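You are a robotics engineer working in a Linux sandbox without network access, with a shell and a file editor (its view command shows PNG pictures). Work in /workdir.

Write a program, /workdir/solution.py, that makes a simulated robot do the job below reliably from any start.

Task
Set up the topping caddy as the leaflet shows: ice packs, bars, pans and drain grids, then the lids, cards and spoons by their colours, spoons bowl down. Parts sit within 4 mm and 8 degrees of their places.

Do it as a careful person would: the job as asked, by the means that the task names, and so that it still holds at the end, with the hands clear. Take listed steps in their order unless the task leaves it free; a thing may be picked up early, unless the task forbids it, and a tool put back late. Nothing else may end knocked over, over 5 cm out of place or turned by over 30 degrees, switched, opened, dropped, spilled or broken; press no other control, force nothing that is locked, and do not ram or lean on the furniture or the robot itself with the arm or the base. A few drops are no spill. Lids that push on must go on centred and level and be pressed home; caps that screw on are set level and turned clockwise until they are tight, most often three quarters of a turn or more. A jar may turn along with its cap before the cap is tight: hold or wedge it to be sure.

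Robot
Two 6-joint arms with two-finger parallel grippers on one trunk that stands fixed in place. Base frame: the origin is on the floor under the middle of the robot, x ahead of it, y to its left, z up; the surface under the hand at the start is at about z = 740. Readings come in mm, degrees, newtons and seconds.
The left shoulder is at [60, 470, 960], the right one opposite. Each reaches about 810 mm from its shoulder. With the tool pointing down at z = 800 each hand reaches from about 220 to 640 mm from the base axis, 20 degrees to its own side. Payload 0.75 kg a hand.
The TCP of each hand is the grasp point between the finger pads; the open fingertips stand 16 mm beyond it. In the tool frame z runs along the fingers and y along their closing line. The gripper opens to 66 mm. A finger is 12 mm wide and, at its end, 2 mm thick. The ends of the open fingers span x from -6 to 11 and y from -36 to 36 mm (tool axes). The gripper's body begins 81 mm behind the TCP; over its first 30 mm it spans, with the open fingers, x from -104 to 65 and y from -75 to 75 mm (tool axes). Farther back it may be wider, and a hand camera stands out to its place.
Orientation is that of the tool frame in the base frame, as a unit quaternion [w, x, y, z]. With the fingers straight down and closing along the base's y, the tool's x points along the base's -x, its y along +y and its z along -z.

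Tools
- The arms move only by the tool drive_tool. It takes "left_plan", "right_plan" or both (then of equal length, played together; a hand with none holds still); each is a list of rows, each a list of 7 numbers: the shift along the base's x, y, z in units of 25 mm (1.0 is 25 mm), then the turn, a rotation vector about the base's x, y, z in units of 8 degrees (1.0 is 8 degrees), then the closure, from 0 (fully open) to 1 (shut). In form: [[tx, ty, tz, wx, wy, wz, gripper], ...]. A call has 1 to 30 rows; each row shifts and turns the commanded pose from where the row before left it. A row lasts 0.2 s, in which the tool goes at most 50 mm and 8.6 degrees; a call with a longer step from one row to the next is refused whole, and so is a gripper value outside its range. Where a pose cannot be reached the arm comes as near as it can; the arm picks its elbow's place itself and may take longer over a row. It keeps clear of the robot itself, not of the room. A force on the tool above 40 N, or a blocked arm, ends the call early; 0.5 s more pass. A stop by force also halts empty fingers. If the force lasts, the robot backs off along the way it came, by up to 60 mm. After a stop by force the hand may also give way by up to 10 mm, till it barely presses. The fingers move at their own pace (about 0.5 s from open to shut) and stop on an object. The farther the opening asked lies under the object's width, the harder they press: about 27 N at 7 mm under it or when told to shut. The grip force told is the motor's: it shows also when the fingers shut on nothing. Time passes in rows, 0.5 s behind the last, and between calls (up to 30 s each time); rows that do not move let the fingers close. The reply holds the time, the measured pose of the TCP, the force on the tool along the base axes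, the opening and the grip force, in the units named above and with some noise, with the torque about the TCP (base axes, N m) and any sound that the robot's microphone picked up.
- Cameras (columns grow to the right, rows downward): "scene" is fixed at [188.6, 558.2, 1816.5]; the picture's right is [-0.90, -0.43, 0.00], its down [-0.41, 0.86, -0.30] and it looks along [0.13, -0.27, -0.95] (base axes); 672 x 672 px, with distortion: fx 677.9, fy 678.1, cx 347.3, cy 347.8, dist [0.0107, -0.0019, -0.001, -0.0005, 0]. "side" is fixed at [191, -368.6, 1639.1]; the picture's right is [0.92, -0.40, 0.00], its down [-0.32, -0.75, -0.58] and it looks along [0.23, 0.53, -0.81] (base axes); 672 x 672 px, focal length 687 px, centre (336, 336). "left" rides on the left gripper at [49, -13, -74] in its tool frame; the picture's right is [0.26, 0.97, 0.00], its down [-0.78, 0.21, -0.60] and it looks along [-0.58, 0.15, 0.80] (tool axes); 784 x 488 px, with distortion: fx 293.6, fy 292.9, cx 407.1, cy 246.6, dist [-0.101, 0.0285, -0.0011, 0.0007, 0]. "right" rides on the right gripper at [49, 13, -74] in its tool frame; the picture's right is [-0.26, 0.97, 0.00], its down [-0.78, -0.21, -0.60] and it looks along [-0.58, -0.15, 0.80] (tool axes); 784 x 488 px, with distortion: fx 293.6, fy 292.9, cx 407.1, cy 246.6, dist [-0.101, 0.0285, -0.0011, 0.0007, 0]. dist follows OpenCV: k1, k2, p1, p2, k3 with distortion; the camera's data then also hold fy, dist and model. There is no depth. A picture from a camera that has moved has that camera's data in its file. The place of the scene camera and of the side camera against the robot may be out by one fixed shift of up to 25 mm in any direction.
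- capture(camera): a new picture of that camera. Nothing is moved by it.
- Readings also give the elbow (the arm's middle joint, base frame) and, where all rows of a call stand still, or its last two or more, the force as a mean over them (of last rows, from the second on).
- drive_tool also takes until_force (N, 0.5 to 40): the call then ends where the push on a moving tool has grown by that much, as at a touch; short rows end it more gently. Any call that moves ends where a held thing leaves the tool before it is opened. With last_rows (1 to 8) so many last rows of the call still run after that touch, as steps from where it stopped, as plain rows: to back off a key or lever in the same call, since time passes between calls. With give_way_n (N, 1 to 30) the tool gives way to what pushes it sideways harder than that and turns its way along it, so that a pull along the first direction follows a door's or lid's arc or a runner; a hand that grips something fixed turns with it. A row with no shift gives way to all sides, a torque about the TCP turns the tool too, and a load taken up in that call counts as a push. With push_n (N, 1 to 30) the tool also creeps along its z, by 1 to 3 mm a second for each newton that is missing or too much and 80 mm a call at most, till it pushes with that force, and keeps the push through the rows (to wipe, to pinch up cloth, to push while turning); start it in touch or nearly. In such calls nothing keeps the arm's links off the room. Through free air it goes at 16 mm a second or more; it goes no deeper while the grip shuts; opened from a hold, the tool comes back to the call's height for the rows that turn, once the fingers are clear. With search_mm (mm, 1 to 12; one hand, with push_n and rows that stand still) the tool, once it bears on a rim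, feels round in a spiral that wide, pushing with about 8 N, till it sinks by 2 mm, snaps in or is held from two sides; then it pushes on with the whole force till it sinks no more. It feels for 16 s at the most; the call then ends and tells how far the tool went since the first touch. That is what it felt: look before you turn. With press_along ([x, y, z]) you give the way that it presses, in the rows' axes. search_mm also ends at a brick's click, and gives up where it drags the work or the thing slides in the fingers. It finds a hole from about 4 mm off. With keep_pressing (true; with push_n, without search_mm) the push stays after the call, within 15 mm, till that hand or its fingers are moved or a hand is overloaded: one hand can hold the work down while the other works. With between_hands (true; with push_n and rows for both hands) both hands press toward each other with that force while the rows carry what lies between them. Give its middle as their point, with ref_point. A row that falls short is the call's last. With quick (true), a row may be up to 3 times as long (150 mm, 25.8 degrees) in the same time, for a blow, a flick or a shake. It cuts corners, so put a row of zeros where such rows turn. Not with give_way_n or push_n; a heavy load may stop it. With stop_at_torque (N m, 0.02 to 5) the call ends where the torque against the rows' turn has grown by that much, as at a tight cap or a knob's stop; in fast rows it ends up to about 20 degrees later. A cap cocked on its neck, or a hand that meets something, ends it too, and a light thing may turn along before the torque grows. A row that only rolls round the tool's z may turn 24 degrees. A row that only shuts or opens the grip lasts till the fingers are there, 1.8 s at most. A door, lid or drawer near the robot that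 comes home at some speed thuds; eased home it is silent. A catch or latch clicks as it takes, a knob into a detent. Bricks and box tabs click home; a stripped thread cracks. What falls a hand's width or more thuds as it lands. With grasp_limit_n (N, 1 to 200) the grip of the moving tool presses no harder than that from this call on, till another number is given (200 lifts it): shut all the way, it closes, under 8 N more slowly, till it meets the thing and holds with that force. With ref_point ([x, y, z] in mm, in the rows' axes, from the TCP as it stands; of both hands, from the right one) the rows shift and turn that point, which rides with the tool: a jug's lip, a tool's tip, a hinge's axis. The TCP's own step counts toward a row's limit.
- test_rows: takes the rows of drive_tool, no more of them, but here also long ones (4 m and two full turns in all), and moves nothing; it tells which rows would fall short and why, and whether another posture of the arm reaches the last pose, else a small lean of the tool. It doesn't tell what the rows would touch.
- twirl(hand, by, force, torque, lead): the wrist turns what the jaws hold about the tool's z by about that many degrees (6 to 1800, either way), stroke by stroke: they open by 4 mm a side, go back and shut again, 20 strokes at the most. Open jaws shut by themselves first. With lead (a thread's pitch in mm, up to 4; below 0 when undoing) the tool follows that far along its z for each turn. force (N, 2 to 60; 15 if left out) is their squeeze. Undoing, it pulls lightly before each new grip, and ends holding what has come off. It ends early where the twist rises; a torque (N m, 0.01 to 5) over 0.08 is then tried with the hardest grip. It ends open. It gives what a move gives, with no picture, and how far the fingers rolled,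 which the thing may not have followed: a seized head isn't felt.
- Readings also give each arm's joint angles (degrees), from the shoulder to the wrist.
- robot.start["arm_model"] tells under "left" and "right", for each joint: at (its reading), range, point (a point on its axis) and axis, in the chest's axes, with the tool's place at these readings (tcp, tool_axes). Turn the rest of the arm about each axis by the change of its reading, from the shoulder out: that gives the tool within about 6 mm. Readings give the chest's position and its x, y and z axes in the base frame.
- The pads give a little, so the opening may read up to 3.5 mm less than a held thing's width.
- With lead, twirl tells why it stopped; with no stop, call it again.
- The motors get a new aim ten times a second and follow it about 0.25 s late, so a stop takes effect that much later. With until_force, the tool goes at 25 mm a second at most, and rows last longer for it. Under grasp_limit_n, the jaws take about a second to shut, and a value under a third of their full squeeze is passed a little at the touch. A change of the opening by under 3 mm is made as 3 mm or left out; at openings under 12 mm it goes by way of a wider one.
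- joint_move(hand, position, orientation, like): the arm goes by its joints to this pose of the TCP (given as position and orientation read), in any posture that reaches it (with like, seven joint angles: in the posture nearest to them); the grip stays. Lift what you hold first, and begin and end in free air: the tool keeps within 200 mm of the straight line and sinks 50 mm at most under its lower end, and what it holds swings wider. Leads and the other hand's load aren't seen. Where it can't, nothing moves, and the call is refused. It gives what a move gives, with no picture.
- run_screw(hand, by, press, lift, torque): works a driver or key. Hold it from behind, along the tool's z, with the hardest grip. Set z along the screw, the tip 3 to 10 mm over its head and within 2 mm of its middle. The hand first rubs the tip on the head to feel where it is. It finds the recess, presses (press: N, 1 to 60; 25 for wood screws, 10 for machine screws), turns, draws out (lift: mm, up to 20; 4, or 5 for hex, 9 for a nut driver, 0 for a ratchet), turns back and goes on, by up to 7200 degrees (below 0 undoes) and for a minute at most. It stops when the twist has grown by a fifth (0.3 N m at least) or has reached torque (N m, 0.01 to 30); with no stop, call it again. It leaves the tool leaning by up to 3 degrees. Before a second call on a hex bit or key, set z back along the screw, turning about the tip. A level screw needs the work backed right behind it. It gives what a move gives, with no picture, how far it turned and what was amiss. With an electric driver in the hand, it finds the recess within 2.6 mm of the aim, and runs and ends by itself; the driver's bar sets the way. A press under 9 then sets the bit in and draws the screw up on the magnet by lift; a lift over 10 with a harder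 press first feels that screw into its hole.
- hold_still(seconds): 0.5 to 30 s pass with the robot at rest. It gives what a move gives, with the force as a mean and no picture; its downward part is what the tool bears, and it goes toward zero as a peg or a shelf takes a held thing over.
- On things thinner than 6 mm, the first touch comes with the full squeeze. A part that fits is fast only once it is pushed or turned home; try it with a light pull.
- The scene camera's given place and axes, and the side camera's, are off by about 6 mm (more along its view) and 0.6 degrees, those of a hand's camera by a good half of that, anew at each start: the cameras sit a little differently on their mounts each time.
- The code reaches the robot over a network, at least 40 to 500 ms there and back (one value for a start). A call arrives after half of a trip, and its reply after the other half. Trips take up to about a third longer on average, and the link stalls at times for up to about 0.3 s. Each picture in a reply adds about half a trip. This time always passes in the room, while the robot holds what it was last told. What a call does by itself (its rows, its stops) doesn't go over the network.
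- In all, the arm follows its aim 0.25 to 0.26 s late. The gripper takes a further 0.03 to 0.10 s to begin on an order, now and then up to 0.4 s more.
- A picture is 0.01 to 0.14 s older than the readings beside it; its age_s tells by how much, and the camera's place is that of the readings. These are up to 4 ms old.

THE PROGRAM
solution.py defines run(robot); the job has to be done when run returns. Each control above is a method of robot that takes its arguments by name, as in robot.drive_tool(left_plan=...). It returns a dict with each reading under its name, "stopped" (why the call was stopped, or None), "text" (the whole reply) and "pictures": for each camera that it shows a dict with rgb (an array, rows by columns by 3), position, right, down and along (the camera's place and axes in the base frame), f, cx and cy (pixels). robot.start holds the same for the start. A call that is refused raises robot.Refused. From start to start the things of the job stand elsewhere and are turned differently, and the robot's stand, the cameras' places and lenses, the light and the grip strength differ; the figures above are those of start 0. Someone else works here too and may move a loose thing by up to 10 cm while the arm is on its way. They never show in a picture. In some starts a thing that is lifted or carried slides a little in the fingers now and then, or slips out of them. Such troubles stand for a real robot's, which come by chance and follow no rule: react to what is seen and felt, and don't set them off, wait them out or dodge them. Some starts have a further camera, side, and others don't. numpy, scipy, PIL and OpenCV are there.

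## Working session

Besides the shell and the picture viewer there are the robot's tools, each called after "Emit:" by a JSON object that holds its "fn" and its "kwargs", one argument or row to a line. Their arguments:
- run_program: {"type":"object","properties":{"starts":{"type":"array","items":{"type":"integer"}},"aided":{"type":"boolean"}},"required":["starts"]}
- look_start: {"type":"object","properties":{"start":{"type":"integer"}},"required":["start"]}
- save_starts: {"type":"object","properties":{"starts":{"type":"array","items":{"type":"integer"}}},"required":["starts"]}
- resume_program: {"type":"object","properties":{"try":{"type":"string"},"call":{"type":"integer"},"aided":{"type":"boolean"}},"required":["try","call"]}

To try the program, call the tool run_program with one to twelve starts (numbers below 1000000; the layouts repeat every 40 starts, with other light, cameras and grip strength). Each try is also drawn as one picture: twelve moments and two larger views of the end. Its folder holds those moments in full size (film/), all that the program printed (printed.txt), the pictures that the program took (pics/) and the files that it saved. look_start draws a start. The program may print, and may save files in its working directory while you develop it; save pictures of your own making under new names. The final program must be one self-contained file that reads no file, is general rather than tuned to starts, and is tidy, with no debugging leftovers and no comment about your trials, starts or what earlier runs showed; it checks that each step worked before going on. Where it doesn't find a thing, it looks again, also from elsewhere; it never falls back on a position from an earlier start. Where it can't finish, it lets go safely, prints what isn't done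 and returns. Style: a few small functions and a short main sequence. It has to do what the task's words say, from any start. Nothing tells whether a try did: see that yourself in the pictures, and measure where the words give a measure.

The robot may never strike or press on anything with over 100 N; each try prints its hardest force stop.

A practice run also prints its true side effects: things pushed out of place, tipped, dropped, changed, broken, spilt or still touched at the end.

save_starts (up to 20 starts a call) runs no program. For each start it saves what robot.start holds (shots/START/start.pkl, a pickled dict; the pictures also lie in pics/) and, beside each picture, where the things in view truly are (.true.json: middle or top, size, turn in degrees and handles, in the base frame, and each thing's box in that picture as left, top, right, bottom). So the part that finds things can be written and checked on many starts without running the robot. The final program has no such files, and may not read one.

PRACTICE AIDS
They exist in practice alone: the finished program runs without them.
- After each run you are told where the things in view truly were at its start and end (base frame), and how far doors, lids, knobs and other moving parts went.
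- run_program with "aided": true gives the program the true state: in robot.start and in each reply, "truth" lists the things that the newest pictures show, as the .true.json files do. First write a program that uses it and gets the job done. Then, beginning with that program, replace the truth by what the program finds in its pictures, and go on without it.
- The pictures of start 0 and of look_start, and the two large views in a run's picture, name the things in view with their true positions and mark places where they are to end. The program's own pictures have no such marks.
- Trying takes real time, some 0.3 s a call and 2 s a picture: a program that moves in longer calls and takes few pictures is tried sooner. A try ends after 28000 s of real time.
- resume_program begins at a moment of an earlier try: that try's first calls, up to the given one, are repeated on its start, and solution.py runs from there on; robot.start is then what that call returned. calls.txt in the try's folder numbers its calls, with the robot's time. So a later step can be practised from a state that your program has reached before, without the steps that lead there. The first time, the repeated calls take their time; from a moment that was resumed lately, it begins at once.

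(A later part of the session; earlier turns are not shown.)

```bash
cd /workdir; cat dev/lg.sh; cat dev/sm.sh; bash dev/lg.sh 028_start158 100 146 2>&1 | cut -c1-220 | head -90
```

```text
#!/bin/bash
# lg.sh RUN_startS from to : the log between two calls
awk -v a=$2 -v b=$3 '{c=substr($3,2)+0} $3 ~ /^c[0-9]+$/ && c>=a && c<=b' /workdir/runs/$1/log.txt | sed -E 's/^ *[0-9]+ +[0-9]+ //; s/ +/ /g; s/array//g; s/np.float64//g; s/\[ /[/g; s/ \]/]/g' | cut -c1-${4:-175}
#!/bin/bash
# sm.sh RUN_startS [n] : compact story of a try
grep -E "FILL|DONE|PRINT|TEXT|LOWER|SEEN|SOUGHT|DROP" /workdir/runs/$1/log.txt | sed -E 's/^ *[0-9]+ +[0-9]+ //; s/ +/ /g; s/array//g; s/np.float64//g; s/\(the readings.*//; s/approached as far as the arm can//' | awk '{k=$0; sub(/^c[0-9]+ /,"",k); if(k!=p) print; p=k}' | cut -c1-170 | head -${2:-200}
c100 R settle [374.6 42.6 917.2] d 24 miss [0.3 -0.2 -0.2] [-0.1 0. 0.1] q [72 40 72 -59 59 -47] gap 13.9 F [-2 -5 1]
c101 R go_on 5 miss [0.2 -0.2 -0.2] [0.1 0.1 0.] q [71.4 40.7 71.9 -59. 59. -47.] F [-2 -4 2]
c102 R go_on 4 miss [0.1 -0.2 -0.] [0.1 0.1 0.] q [71.1 41.1 71.6 -59. 58.8 -47.1] F [-3 -5 0]
c103 R go_on 12 miss [0.4 0.7 0.3] [-0. 0.1 -0.] q [70.2 42.7 69.9 -59.1 58.1 -47.7] F [-1 -4 2]
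c104 R grip 0 gap 1.9 force 33.0 moved [0.1 0.1 1.1 0.2 0.2 -0.4]
c105 L grip 58 gap 58.0 force 0.1 moved [-1.2 -0.4 -1.6 0.2 0. 0.2]
c106 L follow [472.9 107. 913.9] d 67 miss [2.4 1.3 1.] [0.7 -0.2 0.3] q [-21 51 62 -71 89 -22] gap 58.0 F [0 -1 -3]
c107 fit#278 yellow card pic [107] sup 0.80 n 56 [0.3 0.3 0.2 0.2 0.6 -0.2]
c107 fit#279 yellow card pic [107] sup 0.91 n 57 [-0.1 0.4 1.7 0.2 0.7 -0.9]
c107 plan 
c107 -> ('PLAN', 'hand over', 'right', (8.2), ([383.4, -110.5, 817.4, -65. , -18. , 123.4]), 'hold', ([-30. , 0.3, 6.3, -128. , 0.4, -126.5]))
c108 L follow [335.7 518.6 980.] d 438 miss [0.7 0.6 1.2] [-0.4 0.1 0.] q [10 -12 119 -3 74 4] gap 58.0 F [4 0 1]
c108 hand_over 
c109 TEXT left hand out of reach, approached as far as the arm can: row 15 (row 15: the arm would meet the other arm; short by 10.0 mm and 1.0 degrees)
c109 L follow [289.7 -21.8 875.2] d 553 miss [133.9 191.8 39.3] [7.8 15.6 24.1] q [-55 24 95 42 64 -48] gap 65.9 F [-3 2 0]
c109 PRINT the left arm did not get through: out of reach
c109 plan 
c109 -> ('PLAN', 'hand over', 'right', (8.2), ([440.4, -102.2, 827.2, -60. , -39.7, 99.6]), 'hold', ([-30. , 0.3, 6.3, -128. , 0.4, -126.5]))
c110 L follow [335.7 518.6 980.] d 365 miss [-0.4 0.9 -0.5] [0.3 -0.2 -0.] q [10 -13 119 -3 73 3] gap 65.9 F [4 1 0]
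c110 hand_over 
c111 TEXT left hand out of reach, approached as far as the arm can: row 15 (row 15: the arm would meet the other arm; short by 10.0 mm and 1.0 degrees)
c111 L follow [339.2 -13.6 872.8] d 544 miss [113.3 208.2 40.9] [1.9 16.1 30.9] q [-53 25 97 53 64 -36] gap 65.9 F [-2 2 1]
c111 PRINT the left arm did not get through: out of reach
c111 plan 
c111 -> ('PLAN', 'hand over', 'right', (8.3), ([383.4, -110.5, 817.4, -65. , -18. , 123.4]), 'hold', ([-30. , 0.3, 6.3, -128. , 0.4, -126.5]))
c112 L follow [335.7 518.6 980.] d 351 miss [1.4 3. 1.3] [0.5 0.2 0.1] q [10 -12 118 -2 73 3] gap 65.9 F [4 1 0]
c112 hand_over 
c113 TEXT left hand out of reach, approached as far as the arm can: row 15 (row 15: the arm would meet the other arm; short by 12.0 mm and 2.0 degrees)
c113 L follow [289.7 -21.8 875.2] d 556 miss [134.6 195.7 37.7] [7.9 14.7 24.6] q [-55 23 96 43 64 -50] gap 65.9 F [-2 4 0]
c113 PRINT the left arm did not get through: out of reach
c113 plan 
c113 -> ('PLAN', 'hand over', 'right', (8.2), ([433.4, -110.5, 817.4, -65. , -18. , 123.4]), 'hold', ([-30. , 0.3, 6.3, -128. , 0.4, -126.5]))
c114 L follow [335.7 518.6 980.] d 362 miss [2.2 0.6 3.9] [0.3 -0.1 -0.1] q [10 -12 118 -3 74 3] gap 65.9 F [4 1 0]
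c114 hand_over 
c115 TEXT left hand out of reach, approached as far as the arm can: row 15 (row 15: the arm would meet the other arm; short by 4.0 mm and 1.0 degrees)
c115 L follow [337. -17.1 870.7] d 548 miss [113.6 195.2 40.5] [8. 13.1 25.5] q [-53 24 97 51 59 -54] gap 65.9 F [-1 2 1]
c115 PRINT the left arm did not get through: out of reach
c115 plan 
c115 -> ('PLAN', 'hand over', 'right', (8.3), ([486.9, -111. , 816.2, -34.3, 28.6, 95.9]), 'hold', ([-30. , 0.3, 6.3, -128. , 0.4, -126.5]))
c116 L follow [335.7 518.6 980.] d 366 miss [2.7 1. 2.8] [0.4 -0.4 0.1] q [10 -12 118 -3 73 3] gap 65.9 F [3 0 0]
c116 hand_over 
c117 L follow [472.6 37.6 894.2] d 508 miss [13. 13.6 1.8] [-0.2 -0.4 1.3] q [-36 35 78 -42 42 70] gap 65.7 F [-3 6 3]
c118 L follow [493.1 127.9 917.8] d 80 miss [1.4 5.8 1.9] [-0.1 0.1 0.5] q [-29 27 86 -35 47 58] gap 65.9 F [5 -3 -1]
c118 PRINT the left arm is held up
c118 plan 
c118 -> ('PLAN', 'hand over', 'right', (8.3), ([428.8, -114.1, 816.4, -28.4, 42.1, 106.6]), 'hold', ([-30. , 0.3, 6.3, -128. , 0.4, -126.5]))
c119 L follow [335.7 518.6 980.] d 421 miss [0.1 -4.8 -0.4] [0.2 -0.4 -0.4] q [9 -13 119 -3 73 3] gap 65.9 F [4 1 -1]
c119 hand_over 
c120 L follow [423.5 40.3 889.4] d 490 miss [25.6 22. 3.4] [-0. -1.2 2.6] q [-35 31 89 -54 42 67] gap 65.5 F [-1 12 6]
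c121 L follow [448. 130.4 914.1] d 71 miss [-1.1 0.2 -1.5] [0.1 -0.3 -0.] q [-30 23 95 -45 47 54] gap 65.9 F [4 -4 -1]
c121 PRINT the left arm is held up
c121 plan 
c121 -> ('PLAN', 'hand over', 'right', (8.3), ([433.4, -110.5, 817.4, -65. , -18. , 123.4]), 'hold', ([-30. , 0.3, 6.3, -128. , 0.4, -126.5]))
c122 L follow [335.7 518.6 980.] d 409 miss [1.4 -1.9 0.7] [-0.1 -0.3 -0.5] q [10 -12 119 -3 73 4] gap 65.9 F [4 1 0]
c122 hand_over 
c123 TEXT left hand out of reach, approached as far as the arm can: row 15 (row 15: the arm would meet the other arm; short by 5.0 mm and 1.0 degrees)
c123 L follow [337. -17.1 870.7] d 545 miss [113.7 194.3 39.] [8.1 13.7 24.9] q [-53 24 97 50 58 -53] gap 65.9 F [-2 3 0]
c123 PRINT the left arm did not get through: out of reach
c123 plan 
c123 -> ('PLAN', 'hand over', 'right', (8.3), ([383.4, -110.5, 817.4, -65. , -18. , 123.4]), 'hold', ([-30. , 0.3, 6.3, -128. , 0.4, -126.5]))
c124 L follow [335.7 518.6 980.] d 367 miss [0.5 2.1 2.7] [0.1 -0.4 0.] q [11 -13 119 -3 73 4] gap 65.9 F [4 0 0]
c124 hand_over 
c125 TEXT left hand out of reach, approached as far as the arm can: row 15 (row 15: the arm would meet the other arm; short by 4.0 mm and 1.0 degrees)
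c125 L follow [289.7 -21.8 875.2] d 555 miss [130.9 190.5 42.7] [7.8 14.3 23.4] q [-56 23 96 43 64 -49] gap 65.9 F [-3 3 0]
c125 PRINT the left arm did not get through: out of reach
c125 plan 
c125 -> ('PLAN', 'hand over', 'right', (8.4), ([432.2, -112. , 816.5, -53.3, 3.4, 120.4]), 'hold', ([-30. , 0.3, 6.3, -128. , 0.4, -126.5]))
c126 L follow [335.7 518.6 980.] d 365 miss [0.4 -1.1 -1.9] [0.3 -0.3 0.4] q [10 -13 119 -3 72 3] gap 65.9 F [4 0 -1]
c126 hand_over 
c127 TEXT left hand out of reach, approached as far as the arm can: row 20 (row 20: the arm would meet the other arm; short by 19.0 mm and 2.0 degrees)
c127 L follow [367.7 -5.7 897.] d 530 miss [94.5 99.8 13.9] [2.8 0.4 12.1] q [-51 28 86 29 46 -26] gap 65.9 F [2 0 -1]
c127 PRINT the left arm did not get through: stopped in row 21 (left hand): the arm was blocked (hand on the other arm); the commanded pose is now the measured one
c127 plan 
c127 -> ('PLAN', 'hand over', 'right', (8.3), ([432.2, -112. , 816.5, -53.3, 3.4, 120.4]), 'hold', ([-30. , 0.3, 6.3, -128. , 0.4, -126.5]))
c128 L follow [335.7 518.6 980.] d 448 miss [0.2 1.4 -0.4] [0.3 -0.2 -0.1] q [10 -12 119 -3 73 4] gap 65.9 F [3 -1 0]
c128 hand_over 
c129 L follow [361.2 4.2 889.3] d 524 miss [91.8 152.5 21.5] [7.1 4.7 20.] q [-48 19 102 39 39 -39] gap 65.9 F [4 -3 -2]
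c129 PRINT the left arm did not get through: stopped in row 18 (right hand): the force on the tool passed its limit at 40 N (the readings are from after the stop) (hand on the
c129 plan 
c129 -> ('PLAN', 'hand over', 'right', (8.5), ([428.8, -114.1, 816.4, -28.4, 42.1, 106.6]), 'hold', ([-30. , 0.3, 6.3, -128. , 0.4, -126.5]))
c130 L follow [335.7 518.6 980.] d 387 miss [-2.7 3. 6.] [-0.4 -0.2 0.1] q [11 -13 119 -3 74 5] gap 65.9 F [3 0 0]
c130 hand_over 
c131 L follow [428.9 29.7 897.] d 509 miss [23.6 18.2 8.8] [-0.4 -0.8 2.4] q [-38 35 74 -38 54 49] gap 65.9 F [0 10 8]
c132 L follow [460. 117.9 920.7] d 72 miss [1.1 3.7 1.9] [0.1 0.3 0.1] q [-32 28 82 -32 58 41] gap 65.9 F [5 -3 -2]
c132 PRINT the left arm is held up
c132 plan 
c132 -> ('PLAN', 'hand over', 'right', (8.1), ([433.4, -110.5, 817.4, -65. , -18. , 123.4]), 'hold', ([-30. , 0.3, 6.3, -128. , 0.4, -126.5]))
c133 L follow [335.7 518.6 980.] d 420 miss [-2.1 -3.1 -0.3] [-0.1 -0.5 -0.2] q [10 -13 120 -3 73 3] gap 65.9 F [2 0 0]
c133 hand_over 
c134 TEXT left hand out of reach, approached as far as the arm can: row 16 (row 16: the arm would meet the other arm; short by 25.0 mm and 3.0 degrees)
```

```bash
cd /workdir; grep -lE "other arm" runs/02*/log.txt; for f in $(grep -lE "other arm" runs/02*/log.txt); do echo $f $(grep -cE "other arm" $f); done; echo; grep -c "held up" runs/02[4-8]*/log.txt | grep -v ":0"; echo; grep -hE "PLAN', 'hand over'" runs/02[4-7]*/log.txt | wc -l
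```

```text
runs/025_start6/log.txt
runs/027_start87/log.txt
runs/028_start158/log.txt
runs/025_start6/log.txt 1
runs/027_start87/log.txt 3
runs/028_start158/log.txt 12

runs/024_start19/log.txt:1
runs/024_start9/log.txt:2
runs/025_start1/log.txt:2
runs/025_start6/log.txt:34
runs/025_start8/log.txt:3
runs/028_start124/log.txt:1
runs/028_start145/log.txt:1
runs/028_start158/log.txt:5

162
```

```bash
cd /workdir; bash dev/lg.sh 028_start145 140 160 2>&1 | cut -c1-200 | head -50; echo; bash dev/lg.sh 028_start124 385 400 | head -40
```

```text
c140 L follow [672.9 548.7 838.7] d 53 miss [-1.6 1.1 -3.1] [-0. 0.5 -0.2] q [5 54 48 7 65 95] gap 65.6 F [2 0 1]
c141 fit#295 green card pic [139, 141] sup 0.93 n 112 [-2.8 -1.3 -0.3 0.3 -0. -0.3]
c141 fit#296 green card pic [139, 141] sup 0.94 n 105 [-2.8 -1.2 -0.4 0.7 -0. -0.3]
c141 fit#297 green card pic [139, 141] sup 0.94 n 106 [-2.8 -1.2 -0.4 0.5 0. -0.3]
c141 fit#298 green card pic [141] sup 0.92 n 52 [-0.1 0. -0. -0. 0. 0.1]
c141 close_on 
c142 L settle [682.1 546. 804.8] d 33 miss [1.7 0.1 1.6] [0.2 -0.1 -0.1] q [4 59 42 7 64 94] gap 13.8 F [3 0 2]
c143 L go_on 5 miss [-2.8 -0.8 -2.7] [0. 0.6 -0.] q [4.6 59.6 43.4 6.8 63.7 94.3] F [-7 -1 2]
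c144 L go_on 4 miss [1.5 -0.8 2.] [0.2 0.1 -0.2] q [4.6 60.7 41.1 6.8 64.4 94.6] F [-8 -1 0]
c145 L go_on 12 miss [0.6 0.6 4.9] [0.3 -0.2 -0.1] q [4.8 61.7 40.7 6.9 63.4 94.6] F [1 0 2]
c146 L go_on 0 miss [1.5 0.8 3.3] [0.3 -0.5 -0.] q [4.8 61.8 41. 6.9 62.8 94.5] F [1 1 1]
c147 L go_on 0 miss [-1.5 0.4 -3.9] [0.3 -0. -0.1] q [4.8 61.9 42.1 7. 62.1 94.5] F [4 0 1]
c148 L grip 0 gap 1.9 force 32.0 moved [-0. -0.5 0.3 0.3 -0.2 -0.1]
c149 L creep [684.1 551.2 810.6] d 30 miss [0.5 -0.1 4.4] [0.1 -0. -0.] q [5 60 40 7 67 95] gap 1.9 F [1 0 -2]
c150 fit#299 green card pic [150] sup 0.72 n 40 [-0.6 0.2 -0.2 0.2 0.5 0.6]
c150 fit#300 green card pic [150] sup 0.76 n 41 [-0.4 0.1 -1. 0.1 0.4 0.7]
c150 fit#301 green card pic [150] sup 0.61 n 49 [5.8 1.7 -2.8 -7.7 1.5 1.]
c150 fit#302 green card pic [150] sup 0.60 n 47 [2.6 1.7 -4.2 -7.2 1.6 0.]
c150 fit#303 green card pic [150] sup 0.62 n 48 [3.8 1.6 -2.6 -7.5 3.6 1.2]
c150 fit#304 green card pic [150] sup 0.88 n 32 [-1.7 1.6 -3. -7.2 4.1 0.4]
c150 fit#305 green card pic [150] sup 0.73 n 41 [-0.6 0.2 -0.4 0.3 0.5 0.7]
c150 fit#306 green card pic [150] sup 0.53 n 55 [3.1 1.8 -2.3 -7.2 -1.5 -0.5]
c150 fit#307 green card pic [150] sup 0.47 n 59 [-0.3 1.7 -3.9 -7.2 0.8 -0.8]
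c150 fit#308 green card pic [150] sup 0.55 n 58 [-1.6 1.6 -4.7 -7.4 0.3 -0.9]
c150 fit#309 green card pic [150] sup 0.49 n 57 [0.3 1.6 -2.9 -7.5 0.9 -0.3]
c151 L follow [668.1 499.1 815.2] d 55 miss [5.7 -2.2 34.1] [0.3 -2.4 -0.5] q [-1 67 19 8 89 91] gap 1.9 F [-2 0 4]
c152 L follow [683.3 528.5 815.2] d 47 miss [0.4 1.9 4.2] [0.2 0.3 0.3] q [3 67 25 7 80 93] gap 1.9 F [10 1 -1]
c152 PRINT the left arm is held up
c152 plan 
c152 -> ('PLAN', 'seat', 'left', (0.8), ([468. , 140.7, 749.8, 0.1, -0.3, 103.3]), 'hold', ([-2.5, 0.2, 37.1, 179.7, 0.9, 7.5]))
c152 seat 
c153 L follow [468.3 138. 822.9] d 448 miss [-0.5 -2. -0.2] [0. -0.2 -0.3] q [-42 46 64 6 72 35] gap 1.9 F [1 0 1]
c154 fit#310 green card pic [154] sup 1.00 n 41 [-0.5 0. -0.1 0.4 0.6 0.6]
c154 fit#311 green card pic [154] sup 0.98 n 41 [0.1 -0.1 0.5 0.6 0.2 0.2]
c154 fit#312 caddy pic [154] sup 0.69 n 243 [1.2 -1. -0.8 0.3 -0.1 -0.3]
c154 lower 
c155 L settle [465.7 134.4 813.7] d 9 miss [-0.4 -0.7 -2.5] [0.2 0.2 -0.2] q [-42 47 65 6 70 35] gap 1.9 F [-2 1 1]
c156 L go_on 6 miss [1. -2.3 1.2] [-0.1 -0. -0.2] q [-42.1 46.9 65. 6. 69.8 34.8] F [0 0 2]
c157 L go_on 4 miss [-0. -0.7 1.3] [-0. 0.1 -0.1] q [-41.9 46.9 65.9 6.1 69. 35.] F [0 0 1]
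c158 L go_on 6 miss [2.8 2.7 1.6] [0.1 -0.5 -0.4] q [-41.6 47.1 66.6 6.6 67.8 35.2] F [0 1 4]
c159 L go_on 6 miss [3.3 2.2 7.] [-0.1 -0.6 0.1] q [-41.6 47.1 66.7 6.5 67.5 34.8] F [-1 3 13]
c159 -> ('LOWER', 'green card', False, (12.1), 'true', (([-0.1, -0.2, 37.]), 'yaw', 0.0, 'tilt', 0))
c160 L creep [470.6 139.5 833.8] d 34 miss [1. -1.8 0.] [-0.2 -0.1 -0.2] q [-42 44 65 6 72 35] gap 1.9 F [1 -1 -3]
c160 PRINT the green card did not go in
c160 plan 
c160 -> ('PLAN', 'seat', 'left', (0.7), ([467.1, 139.8, 750.6, -0.4, -0.2, 103.]), 'hold', ([-2.6, 0.1, 37.2, 179.4, 1. , 7.4]))
c160 seat 

c385 L follow [496.5 77.3 834.7] d 64 miss [-1.3 -1.9 1.9] [0.2 0. -0.2] q [-51 59 39 23 83 127] gap 65.9 F [2 -2 2]
c386 fit#729 green card pic [384, 386] sup 0.82 n 83 [1.4 -1.6 0.9 0.4 0.2 -0.2]
c386 fit#730 green card pic [384, 386] sup 0.82 n 85 [1.7 0.3 3.9 7.9 0.2 -0.2]
c386 fit#731 green card pic [384, 386] sup 0.80 n 86 [1.5 -2.4 3.8 0.1 0.3 -0.2]
c386 fit#732 green card pic [386] sup 0.70 n 44 [-0. -0.1 -0. 0. -0. -0.]
c386 close_on 
c387 L settle [502.8 85.2 805.6] d 34 miss [-0.6 0.4 -1.1] [0.3 0.4 0.] q [-50 59 44 23 77 126] gap 13.8 F [-2 1 2]
c388 L go_on 6 miss [0.3 0.4 0.2] [0.3 0.2 0.] q [-49.4 59.8 43.6 23.3 76.4 126.1] F [0 0 2]
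c389 L go_on 5 miss [0.9 0.2 0.2] [0.2 0.1 0.1] q [-49.2 60.2 43.8 23.4 75.7 125.9] F [1 -3 1]
c390 L go_on 12 miss [0.4 -0.2 1.1] [0.2 0.1 0.1] q [-48.9 61.1 43.9 23.5 74.6 125.8] F [2 -1 1]
c391 L grip 0 gap 2.2 force 32.8 moved [-1.2 0.1 2.8 -0.1 0.1 -0.4]
c392 L creep [508.1 90.5 812.1] d 30 miss [-6.1 2.9 -25.3] [1.3 2. -0.5] q [-49 61 44 23 77 127] gap 2.4 F [7 -8 -13]
c393 fit#733 green card pic [393] sup 0.90 n 71 [1.1 0.9 -0.4 -1.7 1.6 0.6]
c393 fit#734 green card pic [393] sup 0.96 n 77 [3.6 0.6 -2.8 -2. -2.3 1.]
c393 plan 
c393 -> ('PLAN', 'seat', 'left', (1.1), ([526.3, 94.5, 751.8, 0.5, -0.6, -174.6]), 'hold', ([20.7, -0.6, 40.6, 1.2, -166.6, 2.3]))
c393 seat 
c394 L follow [505.4 93.4 828.3] d 41 miss [-10.5 5.4 -41.9] [3.6 3.3 -2.1] q [-47 54 57 17 66 129] gap 1.9 F [15 -19 -7]
c395 L follow [502.3 92.2 811.9] d 27 miss [-0.1 -1.1 0.3] [-0.2 -0.2 -0.2] q [-49 59 43 23 79 128] gap 1.9 F [-5 7 1]
c395 PRINT the left arm is held up
c395 plan 
c395 -> ('PLAN', 'seat', 'left', (1.1), ([526.3, 94.5, 751.8, 0.5, -0.6, -174.6]), 'hold', ([20.7, -0.6, 40.6, 1.2, -166.6, 2.3]))
c395 seat 
c396 L follow [505.4 93.4 828.3] d 17 miss [1. 2.2 -1.2] [0.4 0.4 0.2] q [-46 50 57 16 66 127] gap 1.9 F [1 -2 2]
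c397 fit#735 green card pic [397] sup 0.96 n 73 [1.6 1. -0.5 -0.6 1.8 0.2]
c397 fit#736 green card pic [397] sup 0.99 n 77 [2. 0.1 -1.8 1.7 -1.5 -0.2]
c397 fit#737 caddy pic [397] sup 0.45 n 155 [-3.5 -0.5 0.2 0.1 0. -0.6]
c397 seek_caddy 
c398 L follow [435.8 224.9 993.] d 222 miss [1. 1. -0.6] [-0.4 0.1 0.] q [-35 12 88 4 69 0] gap 1.9 F [5 -4 0]
c399 spot_caddy 
c399 -> 0.86
c399 PRINT the caddy has been moved
c399 plan 
c399 -> ('PLAN', 'seat', 'left', (1.1), ([514.3, 100.4, 752. , 0. , 0. , -177.4]), 'hold', ([21.1, -0.9, 40.4, 0.3, -166.9, 0.8]))
c399 seat 
c400 L follow [493.2 100.4 828.4] d 214 miss [0.4 -0.1 1.1] [0.2 0.1 0.3] q [-46 46 64 15 62 130] gap 1.9 F [0 0 2]
```

```bash
cd /workdir; cat dev/x_log.py | head -90; bash dev/lg.sh 028_start124 108 160 | grep -vE "fit#" | head -60
```

```text
import pickle as _pk, time as _t, builtins as _b
np.set_printoptions(suppress=True,linewidth=200,precision=1)
_LOG=open('log.txt','w',buffering=1); _FITS=[]; _TRUTH={}; _S=dict(pic=0,t0=_t.time(),depth=0,time=0,table=None,arms=None,calls=0)
def _say(*a): _b.print('%4.0f %4.0f c%d'%(_t.time()-_S['t0'],_S['time'],_S['calls']),'  '*_S['depth'],*a,file=_LOG)
def print(*a,**k):
    if str(a[0])[:7] in('GIVE UP','CRASH','not in ','the cad') or k: _b.print(*a,**k)
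    if not k: _say('PRINT',*a)
def _wrap(name,show=lambda *a,**k:'',after=None):
    f=globals()[name]
    def g(*a,**k):
        _say(name,show(*a,**k)); _S['depth']+=1
        try: r=f(*a,**k)
        finally: _S['depth']-=1
        if after: _say(' ->',after(r,*a,**k))
        return r
    globals()[name]=g
_look=Arm.look
def _lk(s):
    class P:
        def capture(_,**k):
            r=robot.capture(**k); _S['truth']=r.get('truth'); return r
    robot=s.robot; s.robot=P()
    try: v=_look(s)
    finally: s.robot=robot
    _TRUTH[_S['calls']+1]=_S['truth']; v.data['call']=_S['calls']+1
    _S['pic']+=1; _S['calls']+=1; v.data['n']=_S['pic']; v.data['side']=s.side; v.data['gap']=s.gap; v.data['mount']=s.mount; v.data['joints']=s.joints; v.data['base']=v.place
    return v
Arm.look=_lk
_fit=fit
def fit(thing,views,guess,spread,others=(),frame=None):
    r=_fit(thing,views,guess,spread,others,frame); fr=guess if frame is None else frame
    _FITS.append(dict(shape=thing.shape.name,colour=thing.colour,views=[({k:x for k,x in v.data.items() if k!='rgb'},v.place) for v in views],guess=guess,spread=spread,frame=frame,
        others=[(o.shape.name,o.colour,o.place) for o in others],place=r.place,support=r.support,count=r.count,who=_sys._getframe(1).f_code.co_name))
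    if _FITS[-1]['who']=='<genexpr>': _FITS[-1]['who']=_sys._getframe(2).f_code.co_name
    if _FITS[-1]['who'] not in('find','best_fit','likeliest'): _say('fit#%d'%(len(_FITS)-1),thing,'pic',[v.data.get('call') for v in views],'sup %.2f n %d'%(r.support,r.count),to_twist(invert(fr)@r.place@invert(guess)@fr))
    return r
_read=Arm.read
def _rd(s,reply):
    _read(s,reply); _S['time']=reply['time_s']; _S['reply']=reply; _S['calls']+='arm_model' not in reply
    t=reply.get('text','')
    if any(w in t for w in('sound','heard','short','reach','thud','click','left the')): _say('TEXT',' '.join(l for l in t.splitlines() if any(w in l for w in('sound','heard','short','reach','thud','click','left the')))[:300])
Arm.read=_rd
_drive=Arm.drive; _MOVES=[]
def _dr(s,aims,openings,**k):
    q0=s.joints.copy()
    try: _drive(s,aims,openings,**k)
    finally: _MOVES.append(dict(side=s.side,q0=q0,c=s.inverse(np.array(aims[:len(openings)])),q=s.joints.copy(),call=_S['calls'],held=s.load and s.load.shape.name,raw=_S['reply'][s.side+'_joint angles']))
Arm.drive=_dr
_play=Arm.play
def _fo(s,rows,**k):
    a=s.tool(); goal=s.tool(rows[-1]); who=_sys._getframe(1).f_code.co_name
    try: _play(s,rows,**k)
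    finally:
        b=s.tool(); _say(s.side[0].upper(),who,goal[:3,3],'d %.0f'%np.linalg.norm(goal[:3,3]-a[:3,3]),'miss',b[:3,3]-goal[:3,3],to_twist(b@invert(goal))[3:],'q',s.joints.round().astype(int),'gap %.1f'%s.gap,'F',np.round(_S['reply'][s.side+'_contact_force']).astype(int))
Arm.play=_fo
_go=Arm.go_on
def _g2(s,tool,step,point,*a,**k):
    try: _go(s,tool,step,point,*a,**k)
    finally: _say(s.side[0].upper(),'go_on %.0f'%np.linalg.norm(step),'miss',-s.miss(pose(step*np.ones(3))@tool,point),step_between(tool,s.tool())[3:],'q',s.joints.round(1),'F',np.round(_S['reply'][s.side+'_contact_force']).astype(int))
Arm.go_on=_g2
_KEY={'ice pack':'ice','bar':'pan bar','pan':'topping pan','drain grid':'grid','lid':'lid','card':'card','spoon':'spoon','caddy':'caddy'}
def _true(slot,table):
    """true offset of the nearest like thing from the slot, in the caddy's axes"""
    tr=_S.get('truth') or []; c=[t for t in tr if 'caddy' in t['name']]
    if c: _S['cad']=c[0]
    c=_S.get('cad'); ts=[t for t in tr if _KEY[slot.shape.name] in t['name']]
    if not c or not ts: return None
    yaw=min((c['yaw']+k for k in(0,180,-180,360,-360)),key=lambda y:abs(y-yaw_of(table.caddy.place)))
    C=pose((*c['centre'][:2],740),(0,0,yaw))@pose((0,7,0)); want=carry(pose((slot.lane,0,0))@slot.seat,slot.shape.bounds.mean(0))
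    t=min(ts,key=lambda t:np.linalg.norm(carry(invert(C),t['centre'])-want)); e=carry(invert(C),t['centre'])-want
    return (e,'yaw',(t['yaw']-yaw+90)%180-90,'tilt',t['tilt']) if np.linalg.norm(e)<90 else None
_grip=Arm.grip
def _gr(s,o):
    a=s.tool(); _grip(s,o); _say(s.side[0].upper(),'grip',o,'gap',s.gap,'force',_S['reply'][s.side+'_finger_force'],'moved',offset(a,s.tool()))
Arm.grip=_gr
def _keep(table,arms,*a): _S['table'],_S['arms']=table,arms; return ''
_wrap('spot_caddy',after=lambda r,*a,**k:'%.2f'%r.support)
_wrap('survey',_keep,after=lambda r,t,a:str([(x.error,to_twist(x.flange)) for x in a])+'\n'+'\n'.join('      %s %s'%(x,None if x.place is None else to_twist(x.place)) for x in t.things))
_wrap('plan',after=lambda r,*a:('PLAN',r.step,r.arm and r.arm.side,round(r.cost,1),r.goal and to_twist(r.goal.place),'hold',r.grasp and to_twist(r.grasp.held)))
for _n in('take','straighten','seat','put_down','hand_over','seek','let_go','close_on','inspect','seek_caddy','nudge','draw_caddy_near','slide_caddy','set_down'): _wrap(_n)
_wrap('likeliest',after=lambda r,t,th,*a:('LIKELY',str(th),[('%.2f/%d gap %.0f'%(f.support,f.count,gap_below(t,th,f.place)),carry(f.place,th.shape.bounds.mean(0)).round(),f.place[2,:3].round(1)) for f in r[:2]]))
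_wrap('seek_about',after=lambda r,t,a,th,*x:('SOUGHT',str(th),None if r is None else (carry(r,th.shape.bounds.mean(0)).round(),r[2,:3].round(2)),'true',sorted([(t['centre'],t['yaw'],t['tilt']) for t in _S.get('truth') or [] if _KEY[th.shape.name] in t['name']],key=lambda t:np.linalg.norm(np.array(t[0])-(x[0] if r is None else r[:3,3])))[:1]))
_wrap('lower',after=lambda r,table,arm,goal,*a:('LOWER',str(arm.load),r,round(height_over(arm,goal),1),'true',_true(_S['slot'],_S['table'])))
_fill=fill
def fill(table,arms,slot):
    _S['slot']=slot; _say('FILL',str(slot.thing),slot.lane)
    try: _fill(table,arms,slot); _say('DONE',str(slot.thing),slot.error(table),'true',_true(slot,table))
    except DeadEnd as t:
        if not globals().get('LOOSE',1): raise
        print('GIVE UP',t)
c108 R grip 0 gap 1.9 force 33.0 moved [0.1 -1.6 0.4 -0.2 0. -0.2]
c109 L grip 58 gap 57.8 force 0.2 moved [-0.5 -1.1 0.5 0. -0. -0.]
c110 L follow [339.6 -111.7 885.] d 70 miss [0.3 -0.5 0.1] [0.2 0.6 0.2] q [-78 49 61 57 51 79] gap 57.8 F [2 -8 -2]
c111 plan 
c111 -> ('PLAN', 'seat', 'right', (2.2), ([452.1, 88.8, 752. , -0.5, 9.1, -174.1]), 'hold', ([24.5, -0.1, 37.3, 0.8, -145.3, 0.4]))
c113 L follow [335.7 518.6 980.] d 638 miss [2.7 0.1 2.] [0. -0.2 0.1] q [8 -12 118 4 73 2] gap 57.8 F [4 0 1]
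c113 seat 
c115 R follow [428.4 78.8 825.] d 235 miss [-1.5 -0.1 -1.2] [-0.3 0. 0.1] q [64 59 47 -34 55 -109] gap 1.9 F [-1 -3 1]
c116 lower 
c117 R settle [429.2 78.7 810.6] d 13 miss [1.3 -0.1 -0.1] [-0.3 -0. -0.1] q [64 60 47 -36 54 -106] gap 1.9 F [-3 -7 1]
c118 R go_on 5 miss [0.5 -0.4 1.7] [-0.1 -0. -0.2] q [64.7 60.2 47. -36.5 53.6 -105.4] F [1 2 1]
c119 R go_on 3 miss [1.1 -2.5 0.3] [-0.3 0.1 -0.3] q [64.7 60.6 47. -36.6 53.6 -105.1] F [-1 -3 4]
c120 R go_on 6 miss [0.2 2.4 3.6] [0.2 -0.6 0.1] q [65.1 61.4 46.2 -37.4 53. -104.5] F [0 3 5]
c121 R go_on 6 miss [0.6 2.5 9.] [0.4 -0.7 0.2] q [65.1 61.4 46.3 -37.6 52.7 -104.3] F [-2 -3 9]
c121 -> ('LOWER', 'yellow card', False, (14.0), 'true', (([2.4, -6.8, 34.]), 'yaw', 1.0, 'tilt', 6))
c122 R creep [427. 84.7 835.3] d 34 miss [-0.1 1.6 1.3] [0. 0.2 0.2] q [65 59 45 -35 56 -108] gap 1.9 F [3 4 -2]
c122 PRINT the yellow card did not go in
c122 plan 
c122 -> ('PLAN', 'seat', 'right', (2.2), ([451.2, 88.9, 751.2, 0.5, 8.5, -174.5]), 'hold', ([24.7, 0.2, 37. , 0.3, -144.7, 1.3]))
c122 seat 
c123 R follow [426.5 79.3 823.5] d 15 miss [0.5 -0.3 0.4] [-0.1 0.2 0.1] q [65 58 48 -36 55 -107] gap 1.9 F [0 1 2]
c124 lower 
c125 R settle [429. 78.6 810.6] d 14 miss [0.9 1.4 1.4] [0.1 -0.2 -0.1] q [64 60 46 -35 54 -107] gap 1.9 F [-1 -3 1]
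c126 R go_on 4 miss [1.1 -0.9 -0.7] [-0.1 0.1 -0.4] q [64.3 60.7 45.9 -34.6 54.3 -106.7] F [0 0 2]
c127 R go_on 3 miss [0.4 -1.6 -0.6] [-0.3 0.1 -0.3] q [64.5 60.9 46. -34.8 54.2 -106.4] F [-2 -5 3]
c128 R go_on 6 miss [-0.4 1.6 2.7] [0.1 -0.5 0.1] q [64.8 61.4 45.8 -35.6 53.5 -105.8] F [2 3 5]
c129 R go_on 6 miss [-0. 1.6 8.1] [0.2 -0.8 0.2] q [64.8 61.5 45.9 -35.9 53.2 -105.6] F [-1 -1 7]
c129 -> ('LOWER', 'yellow card', False, (13.2), 'true', (([3.4, -6.9, 36.]), 'yaw', 0.0, 'tilt', 6))
c130 R creep [426.2 83.8 834.5] d 34 miss [-1.3 2.2 0.3] [-0. 0.4 0.3] q [65 59 44 -34 57 -109] gap 1.9 F [2 2 -2]
c130 PRINT the yellow card did not go in
c130 plan 
c130 -> ('PLAN', 'seat', 'right', (2.2), ([451.1, 88.9, 751.2, 0.5, 8.6, -174.5]), 'hold', ([24.7, 0.2, 37. , 0.1, -146. , 1.4]))
c130 seat 
c131 R follow [426.3 79.3 823.7] d 13 miss [0.8 0.2 -0.8] [-0.2 0.1 -0.1] q [64 59 46 -34 56 -108] gap 1.9 F [-1 -2 1]
c132 lower 
c133 R settle [428.7 80.7 810.6] d 13 miss [-0.2 0.8 0.6] [-0.2 0.1 -0.2] q [64 61 43 -33 57 -109] gap 1.9 F [-4 -8 2]
c134 R go_on 4 miss [1.3 -0.6 1.8] [0.1 0.1 -0.4] q [64.2 61.6 43.3 -32.7 56.1 -108.4] F [2 1 1]
c135 R go_on 3 miss [1. -2.1 -0.7] [-0.4 -0. -0.3] q [64.4 62.1 43.3 -33.2 56.1 -108.1] F [-2 -4 3]
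c136 R go_on 6 miss [1.1 0. 2.4] [-0.3 -0.6 -0.1] q [64.6 62.7 42.8 -33.7 55.7 -107.8] F [-4 -9 4]
c137 R go_on 6 miss [1.4 0. 7.6] [-0.1 -0.7 -0.1] q [64.6 62.8 42.7 -33.8 55.6 -107.7] F [-4 -5 9]
c137 -> ('LOWER', 'yellow card', False, (12.9), 'true', (([4.4, -6. , 35.]), 'yaw', 0.0, 'tilt', 6))
c138 R creep [427.2 84.4 834.1] d 34 miss [-1.1 1.3 1.] [-0.1 0. 0.] q [65 60 41 -32 59 -110] gap 1.9 F [-1 0 -2]
c138 PRINT the yellow card did not go in
c138 plan 
c138 -> ('PLAN', 'seat', 'right', (2.3), ([451.1, 89.1, 751.3, 0.5, 8.5, -174.5]), 'hold', ([25. , 0.2, 37. , -0.1, -147.1, 1.1]))
c138 seat 
c139 R follow [426.1 79.5 823.6] d 13 miss [-0.2 0.1 0.5] [-0.2 0.4 0.1] q [64 59 45 -32 57 -110] gap 1.9 F [0 -1 2]
c140 lower 
c141 R settle [428.6 76.7 809.9] d 15 miss [1.2 -0.1 0.2] [-0.2 0.3 0.1] q [63 60 44 -27 56 -113] gap 1.9 F [-4 -8 1]
c142 R go_on 4 miss [-0.4 -0. 0.5] [-0.1 -0. -0.2] q [63.1 60.6 44.5 -28.1 55.6 -111.8] F [1 2 2]
c143 R go_on 3 miss [0.2 -1.8 0.2] [-0.3 -0.1 -0.3] q [63.2 60.8 44.6 -28.5 55.5 -111.4] F [-2 -5 3]
c144 R go_on 5 miss [0.9 4.2 5.5] [0.5 -0.6 0.] q [63.4 61.8 43.1 -28.6 55.1 -111.3] F [-3 -7 4]
c145 R go_on 0 miss [-2.2 2.5 -0.3] [0.1 -0.8 0.7] q [63.6 61.3 45.3 -29.3 53.7 -110.9] F [3 7 6]
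c146 R go_on 5 miss [-2.3 2.3 5.2] [0.3 -0.7 0.5] q [63.6 61.4 45. -29.1 53.8 -110.8] F [-4 -6 7]
c146 -> ('LOWER', 'yellow card', False, (10.2), 'true', (([2.4, -5.9, 36.]), 'yaw', 0.0, 'tilt', 6))
c147 R creep [423.6 82.4 831.2] d 34 miss [0.3 -0.3 -1.5] [-0.2 0.3 -0.2] q [64 59 43 -28 58 -113] gap 1.9 F [0 0 -4]
c147 PRINT the yellow card did not go in
c147 plan 
c147 -> ('PLAN', 'seat', 'right', (2.4), ([451.2, 89. , 751.3, 0.5, 8.5, -174.5]), 'hold', ([25.4, 0.4, 36.5, -0.2, -150.5, 2.6]))
c147 seat 
```

```bash
cd /workdir; bash dev/lg.sh 028_start124 318 386 150 | grep -vE "go_on|settle" | grep -vE "fit#.*(sup 0.[0-5])" | cut -c1-150 | tail -62
```

```text
c345 -> ('LOWER', 'green card', np.False_, (4.5), 'true', (([4. , -2.6, 13.]), 'yaw', 0.0, 'tilt', 18))
c346 R creep [505.9 84.5 824.8] d 24 miss [-1.9 2.8 -0.2] [0.2 0.3 0.2] q [58 64 39 -36 43 -105] gap 1.9 F [5 9 0]
c346 PRINT the green card did not go in
c346 plan 
c346 -> ('PLAN', 'seat', 'right', (5.5), ([526.4, 95.4, 761.9, -0.7, 25.3, -172.8]), 'hold', ([23.9, 0.3, 36. , -0.5, -138.5, 0.7]))
c346 seat 
c347 R follow [503.9 75.2 821.1] d 13 miss [0.1 0. -0.4] [-0. 0.4 -0.4] q [58 62 45 -38 41 -102] gap 1.9 F [1 2 1]
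c348 fit#710 green card pic [348] sup 0.97 n 63 [-0. -0.3 -0.2 -0.4 -0.1 -0.5]
c348 fit#711 green card pic [348] sup 0.97 n 63 [0.4 -0. -0.2 -0.4 -0.1 -0.3]
c348 fit#712 caddy pic [348] sup 0.84 n 340 [-0.2 0.3 -0.7 -0.4 -0.3 -0.]
c348 lower 
c354 fit#713 green card pic [354] sup 0.94 n 63 [-0. -0.2 -0.2 -0.3 -0.9 -0.7]
c354 fit#714 green card pic [354] sup 0.94 n 49 [0.5 -0.1 -0.5 0.1 -0.8 -0.1]
c354 -> ('LOWER', 'green card', np.False_, (4.5), 'true', (([4.7, -6.7, 13.]), 'yaw', 0.0, 'tilt', 18))
c355 R creep [507. 80.4 824.8] d 24 miss [-3. 0.6 -2.9] [-0.7 0.7 0.3] q [58 64 41 -35 43 -106] gap 1.9 F [1 2 0]
c355 PRINT the green card did not go in
c355 plan 
c355 -> ('PLAN', 'seat', 'right', (5.5), ([526.2, 95.7, 762. , -0.7, 25.3, -172.8]), 'hold', ([23.9, 0.2, 36.1, -0.8, -138.7, 0.6]))
c355 seat 
c356 R follow [503.8 75.5 821.3] d 6 miss [-0.7 0.9 0.4] [-0.1 0.5 0.] q [58 62 44 -37 42 -103] gap 1.9 F [-1 -2 1]
c357 fit#715 green card pic [357] sup 0.90 n 63 [0.1 -0.3 -0.2 -0.3 -0.4 -0.5]
c357 fit#716 green card pic [357] sup 0.95 n 63 [0.7 -0. -0.3 -0.4 -1. -0.2]
c357 fit#717 caddy pic [357] sup 0.84 n 344 [0. -0.2 -0.8 -0.4 -0.3 0.]
c357 lower 
c363 fit#718 green card pic [363] sup 0.93 n 61 [0.2 -0.3 -0.2 -0. -0.8 -0.5]
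c363 fit#719 green card pic [363] sup 0.95 n 62 [0.7 0. -0.4 0.1 -2. -0.4]
c363 -> ('LOWER', 'green card', np.False_, (4.2), 'true', (([4.9, -3.7, 13.]), 'yaw', 0.0, 'tilt', 18))
c364 R creep [506.9 83.1 824.4] d 24 miss [-2.5 0.6 -3.8] [-0.7 0.7 0.2] q [58 65 39 -36 44 -106] gap 1.9 F [1 2 0]
c364 PRINT the green card did not go in
c364 plan 
c364 -> ('PLAN', 'seat', 'right', (5.6), ([526.2, 95.4, 762. , -0.7, 25.2, -172.8]), 'hold', ([24. , 0.3, 36. , -0.6, -138.8, 0.3]))
c364 seat 
c365 R follow [503.7 75.3 821.1] d 8 miss [0.3 -0.5 0.7] [-0.3 0.6 -0.2] q [58 62 44 -37 42 -104] gap 1.9 F [-2 -2 1]
c366 fit#720 green card pic [366] sup 0.97 n 64 [0. -0.2 -0.2 -0.4 -0. -0.6]
c366 fit#721 green card pic [366] sup 0.98 n 63 [0.2 0. -0.2 -0.8 0.1 -0.4]
c366 fit#722 caddy pic [366] sup 0.84 n 340 [-0. 0. -0.8 -0.4 -0.3 -0.]
c366 lower 
c372 fit#723 green card pic [372] sup 0.96 n 47 [-0. -0.3 -0.2 -0.1 -0.3 -0.2]
c372 fit#724 green card pic [372] sup 0.96 n 47 [0.2 -0.1 -0.6 -0.3 -0.4 0.]
c372 -> ('LOWER', 'green card', np.True_, (0.9), 'true', (([1.8, -5.4, 9.]), 'yaw', 0.0, 'tilt', 17))
c372 let_go 
c373 R release [503.4 81.7 797.] d 0 miss [-1. 1.5 -0.1] [0.1 0. 0.1] q [58 66 41 -38 41 -103] gap 13.8 F [-2 -2 2]
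c374 R creep [490.7 76. 811.4] d 20 miss [0.8 0.2 0.4] [0.2 -0.1 0.] q [59 61 49 -40 39 -99] gap 13.8 F [5 8 -2]
c375 R follow [468.6 66. 836.6] d 35 miss [0.8 1.7 1.9] [0.3 -0.2 -0.] q [60 53 59 -43 38 -95] gap 65.9 F [2 4 -2]
c375 plan 
c375 -> ('PLAN', 'seat', 'left', (3.0), ([526.3, 94.5, 751.8, 0.5, -0.6, -174.6]), 'hold', ([1.3, 0. , 41.2, 177.3, 0. , -31.3]))
c377 R follow [335.7 -518.6 980.] d 618 miss [0.2 0.3 3.1] [-0.1 0.2 -0.2] q [-9 -13 119 -3 74 -1] gap 65.9 F [3 -1 0]
c377 take 
c378 L follow [527.3 140.6 852.7] d 443 miss [-0.4 0. -0.4] [0.4 0.3 -0.] q [-26 44 70 -35 60 -5] gap 65.9 F [-5 3 0]
c380 L follow [507.5 73.4 852.4] d 70 miss [-1.7 -1. 0.8] [0. 0.1 -0.1] q [-51 56 41 27 79 -54] gap 65.9 F [2 -1 2]
c381 fit#726 green card pic [379, 381] sup 0.77 n 100 [-3.3 -0.5 -18.7 -0.5 -0.4 0.5]
c381 fit#728 green card pic [381] sup 0.64 n 61 [-0. 0. 0. -0. -0. 0.]
c381 plan 
c381 -> ('PLAN', 'seat', 'left', (6.9), ([526.3, 94.5, 751.8, 0.5, -0.6, -174.6]), 'hold', ([20.4, 0. , 40. , 0. , -165. , 0.]))
c381 take 
c383 L follow [523.8 133.9 842.4] d 65 miss [0.9 1.4 0.5] [0.3 0.1 -0.3] q [-32 40 75 -19 50 144] gap 65.9 F [0 0 3]
c385 L follow [496.5 77.3 834.7] d 64 miss [-1.3 -1.9 1.9] [0.2 0. -0.2] q [-51 59 39 23 83 127] gap 65.9 F [2 -2 2]
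c386 fit#729 green card pic [384, 386] sup 0.82 n 83 [1.4 -1.6 0.9 0.4 0.2 -0.2]
c386 fit#730 green card pic [384, 386] sup 0.82 n 85 [1.7 0.3 3.9 7.9 0.2 -0.2]
c386 fit#731 green card pic [384, 386] sup 0.80 n 86 [1.5 -2.4 3.8 0.1 0.3 -0.2]
c386 fit#732 green card pic [386] sup 0.70 n 44 [-0. -0.1 -0. 0. -0. -0.]
c386 close_on 
```

```bash
cd /workdir; cat dev/sp.py; sed -n 90,140p dev/x_log.py; cat dev/x_strict.py; cat dev/x_guard.py dev/x_lim.py
```

```text
"""sp.py RUN... : when standing spoons change"""
import sys,glob,pickle,re,numpy as np
for run in sys.argv[1:]:
  for d in sorted(glob.glob(f'/workdir/runs/{run}*')):
    F,TR=pickle.load(open(d+'/fits.pkl','rb')); L=open(d+'/log.txt').read().splitlines()
    ev=[(int(re.search(r' c(\d+) ',l)[1]),re.sub(r'^.*? c\d+ +','',l)[:22].strip()) for l in L if re.search(r' c\d+ +(FILL|seat|straighten|take|let_go|inspect|hand_over|lower|close_on|seek)',l)]
    for col in ('yellow','green'):
        last=None
        for c in sorted(TR):
            t=[t for t in TR[c] or [] if t['name']==col+' topping spoon']
            if not t or not 809<t[0]['centre'][2]<817: continue
            t=t[0]
            if last and t['tilt']>=last[1]['tilt']+3:
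                print(d[-12:],col,last[0],'->',c,last[1]['tilt'],'->',t['tilt'],np.subtract(t['centre'],last[1]['centre']),[e[1] for e in ev if e[1][:4]=='FILL' and e[0]<c][-1:],[e[1] for e in ev if last[0]<=e[0]<c])
            last=c,t
        print('GIVE UP',t)
        for a in arms:
            if a.load: a.grip(FULL_GAP); a.lose()
_inspect=inspect
def inspect(table,*a):
    r=_inspect(table,*a); _say('SEEN',str(_S['slot'].thing),_S['slot'].error(table),'true',_true(_S['slot'],table)); return r
import sys as _sys
_run=run
def run(robot):
    try: _run(robot)
    except Exception:
        import traceback; _say(traceback.format_exc()); print('CRASH',traceback.format_exc().splitlines()[-1])
    finally:
        _pk.dump((_FITS,_TRUTH),open('fits.pkl','wb')); _pk.dump(_MOVES,open('moves.pkl','wb'))

LOOSE=0
import signal as _signal, faulthandler as _fh, time as _time, sys as _sys
cv2.setNumThreads(1)
class _Guard:
    """watchdog: ends the try if it computes too long between calls or runs too long"""
    def __init__(s,robot,total):
        s._r=robot; s._end=_time.time()+total; s.Refused=robot.Refused; s.start=robot.start; s.n=0; s.busy=0.0
        def boom(*a): raise KeyboardInterrupt('watchdog')
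        try: _signal.signal(_signal.SIGALRM,boom); s._sig=True
        except ValueError: s._sig=False
        s._arm()
    def _arm(s):
        if s._sig: _signal.alarm(240)
        _fh.dump_traceback_later(300,exit=True,file=_sys.__stderr__)
    def off(s):
        if s._sig: _signal.alarm(0)
        _fh.cancel_dump_traceback_later()
    def __getattr__(s,name):
        f=getattr(s._r,name)
        def call(**k):
            if _time.time()>s._end: raise KeyboardInterrupt('total time')
            s._arm(); s.n+=1; t=_time.time(); r=f(**k); s.busy+=_time.time()-t; s._arm(); return r
        return call
_inner=run
def run(robot):
    g=_Guard(robot,globals().get('LIMIT',2400)); t=_time.time()
    try: _inner(g)
    except KeyboardInterrupt:
        import traceback; print('CRASH','watchdog',[f.name for f in traceback.extract_tb(_sys.exc_info()[2])][3:9])
    finally:
        g.off(); print('calls',g.n,'real %.0f s, in robot %.0f s, cpu %.0f s'%(_time.time()-t,g.busy,_time.process_time()),'rss',__import__('resource').getrusage(0).ru_maxrss//1024,flush=True)
LIMIT=2500; SPOONS=[(416,248),(507,225),(551,168)]
```

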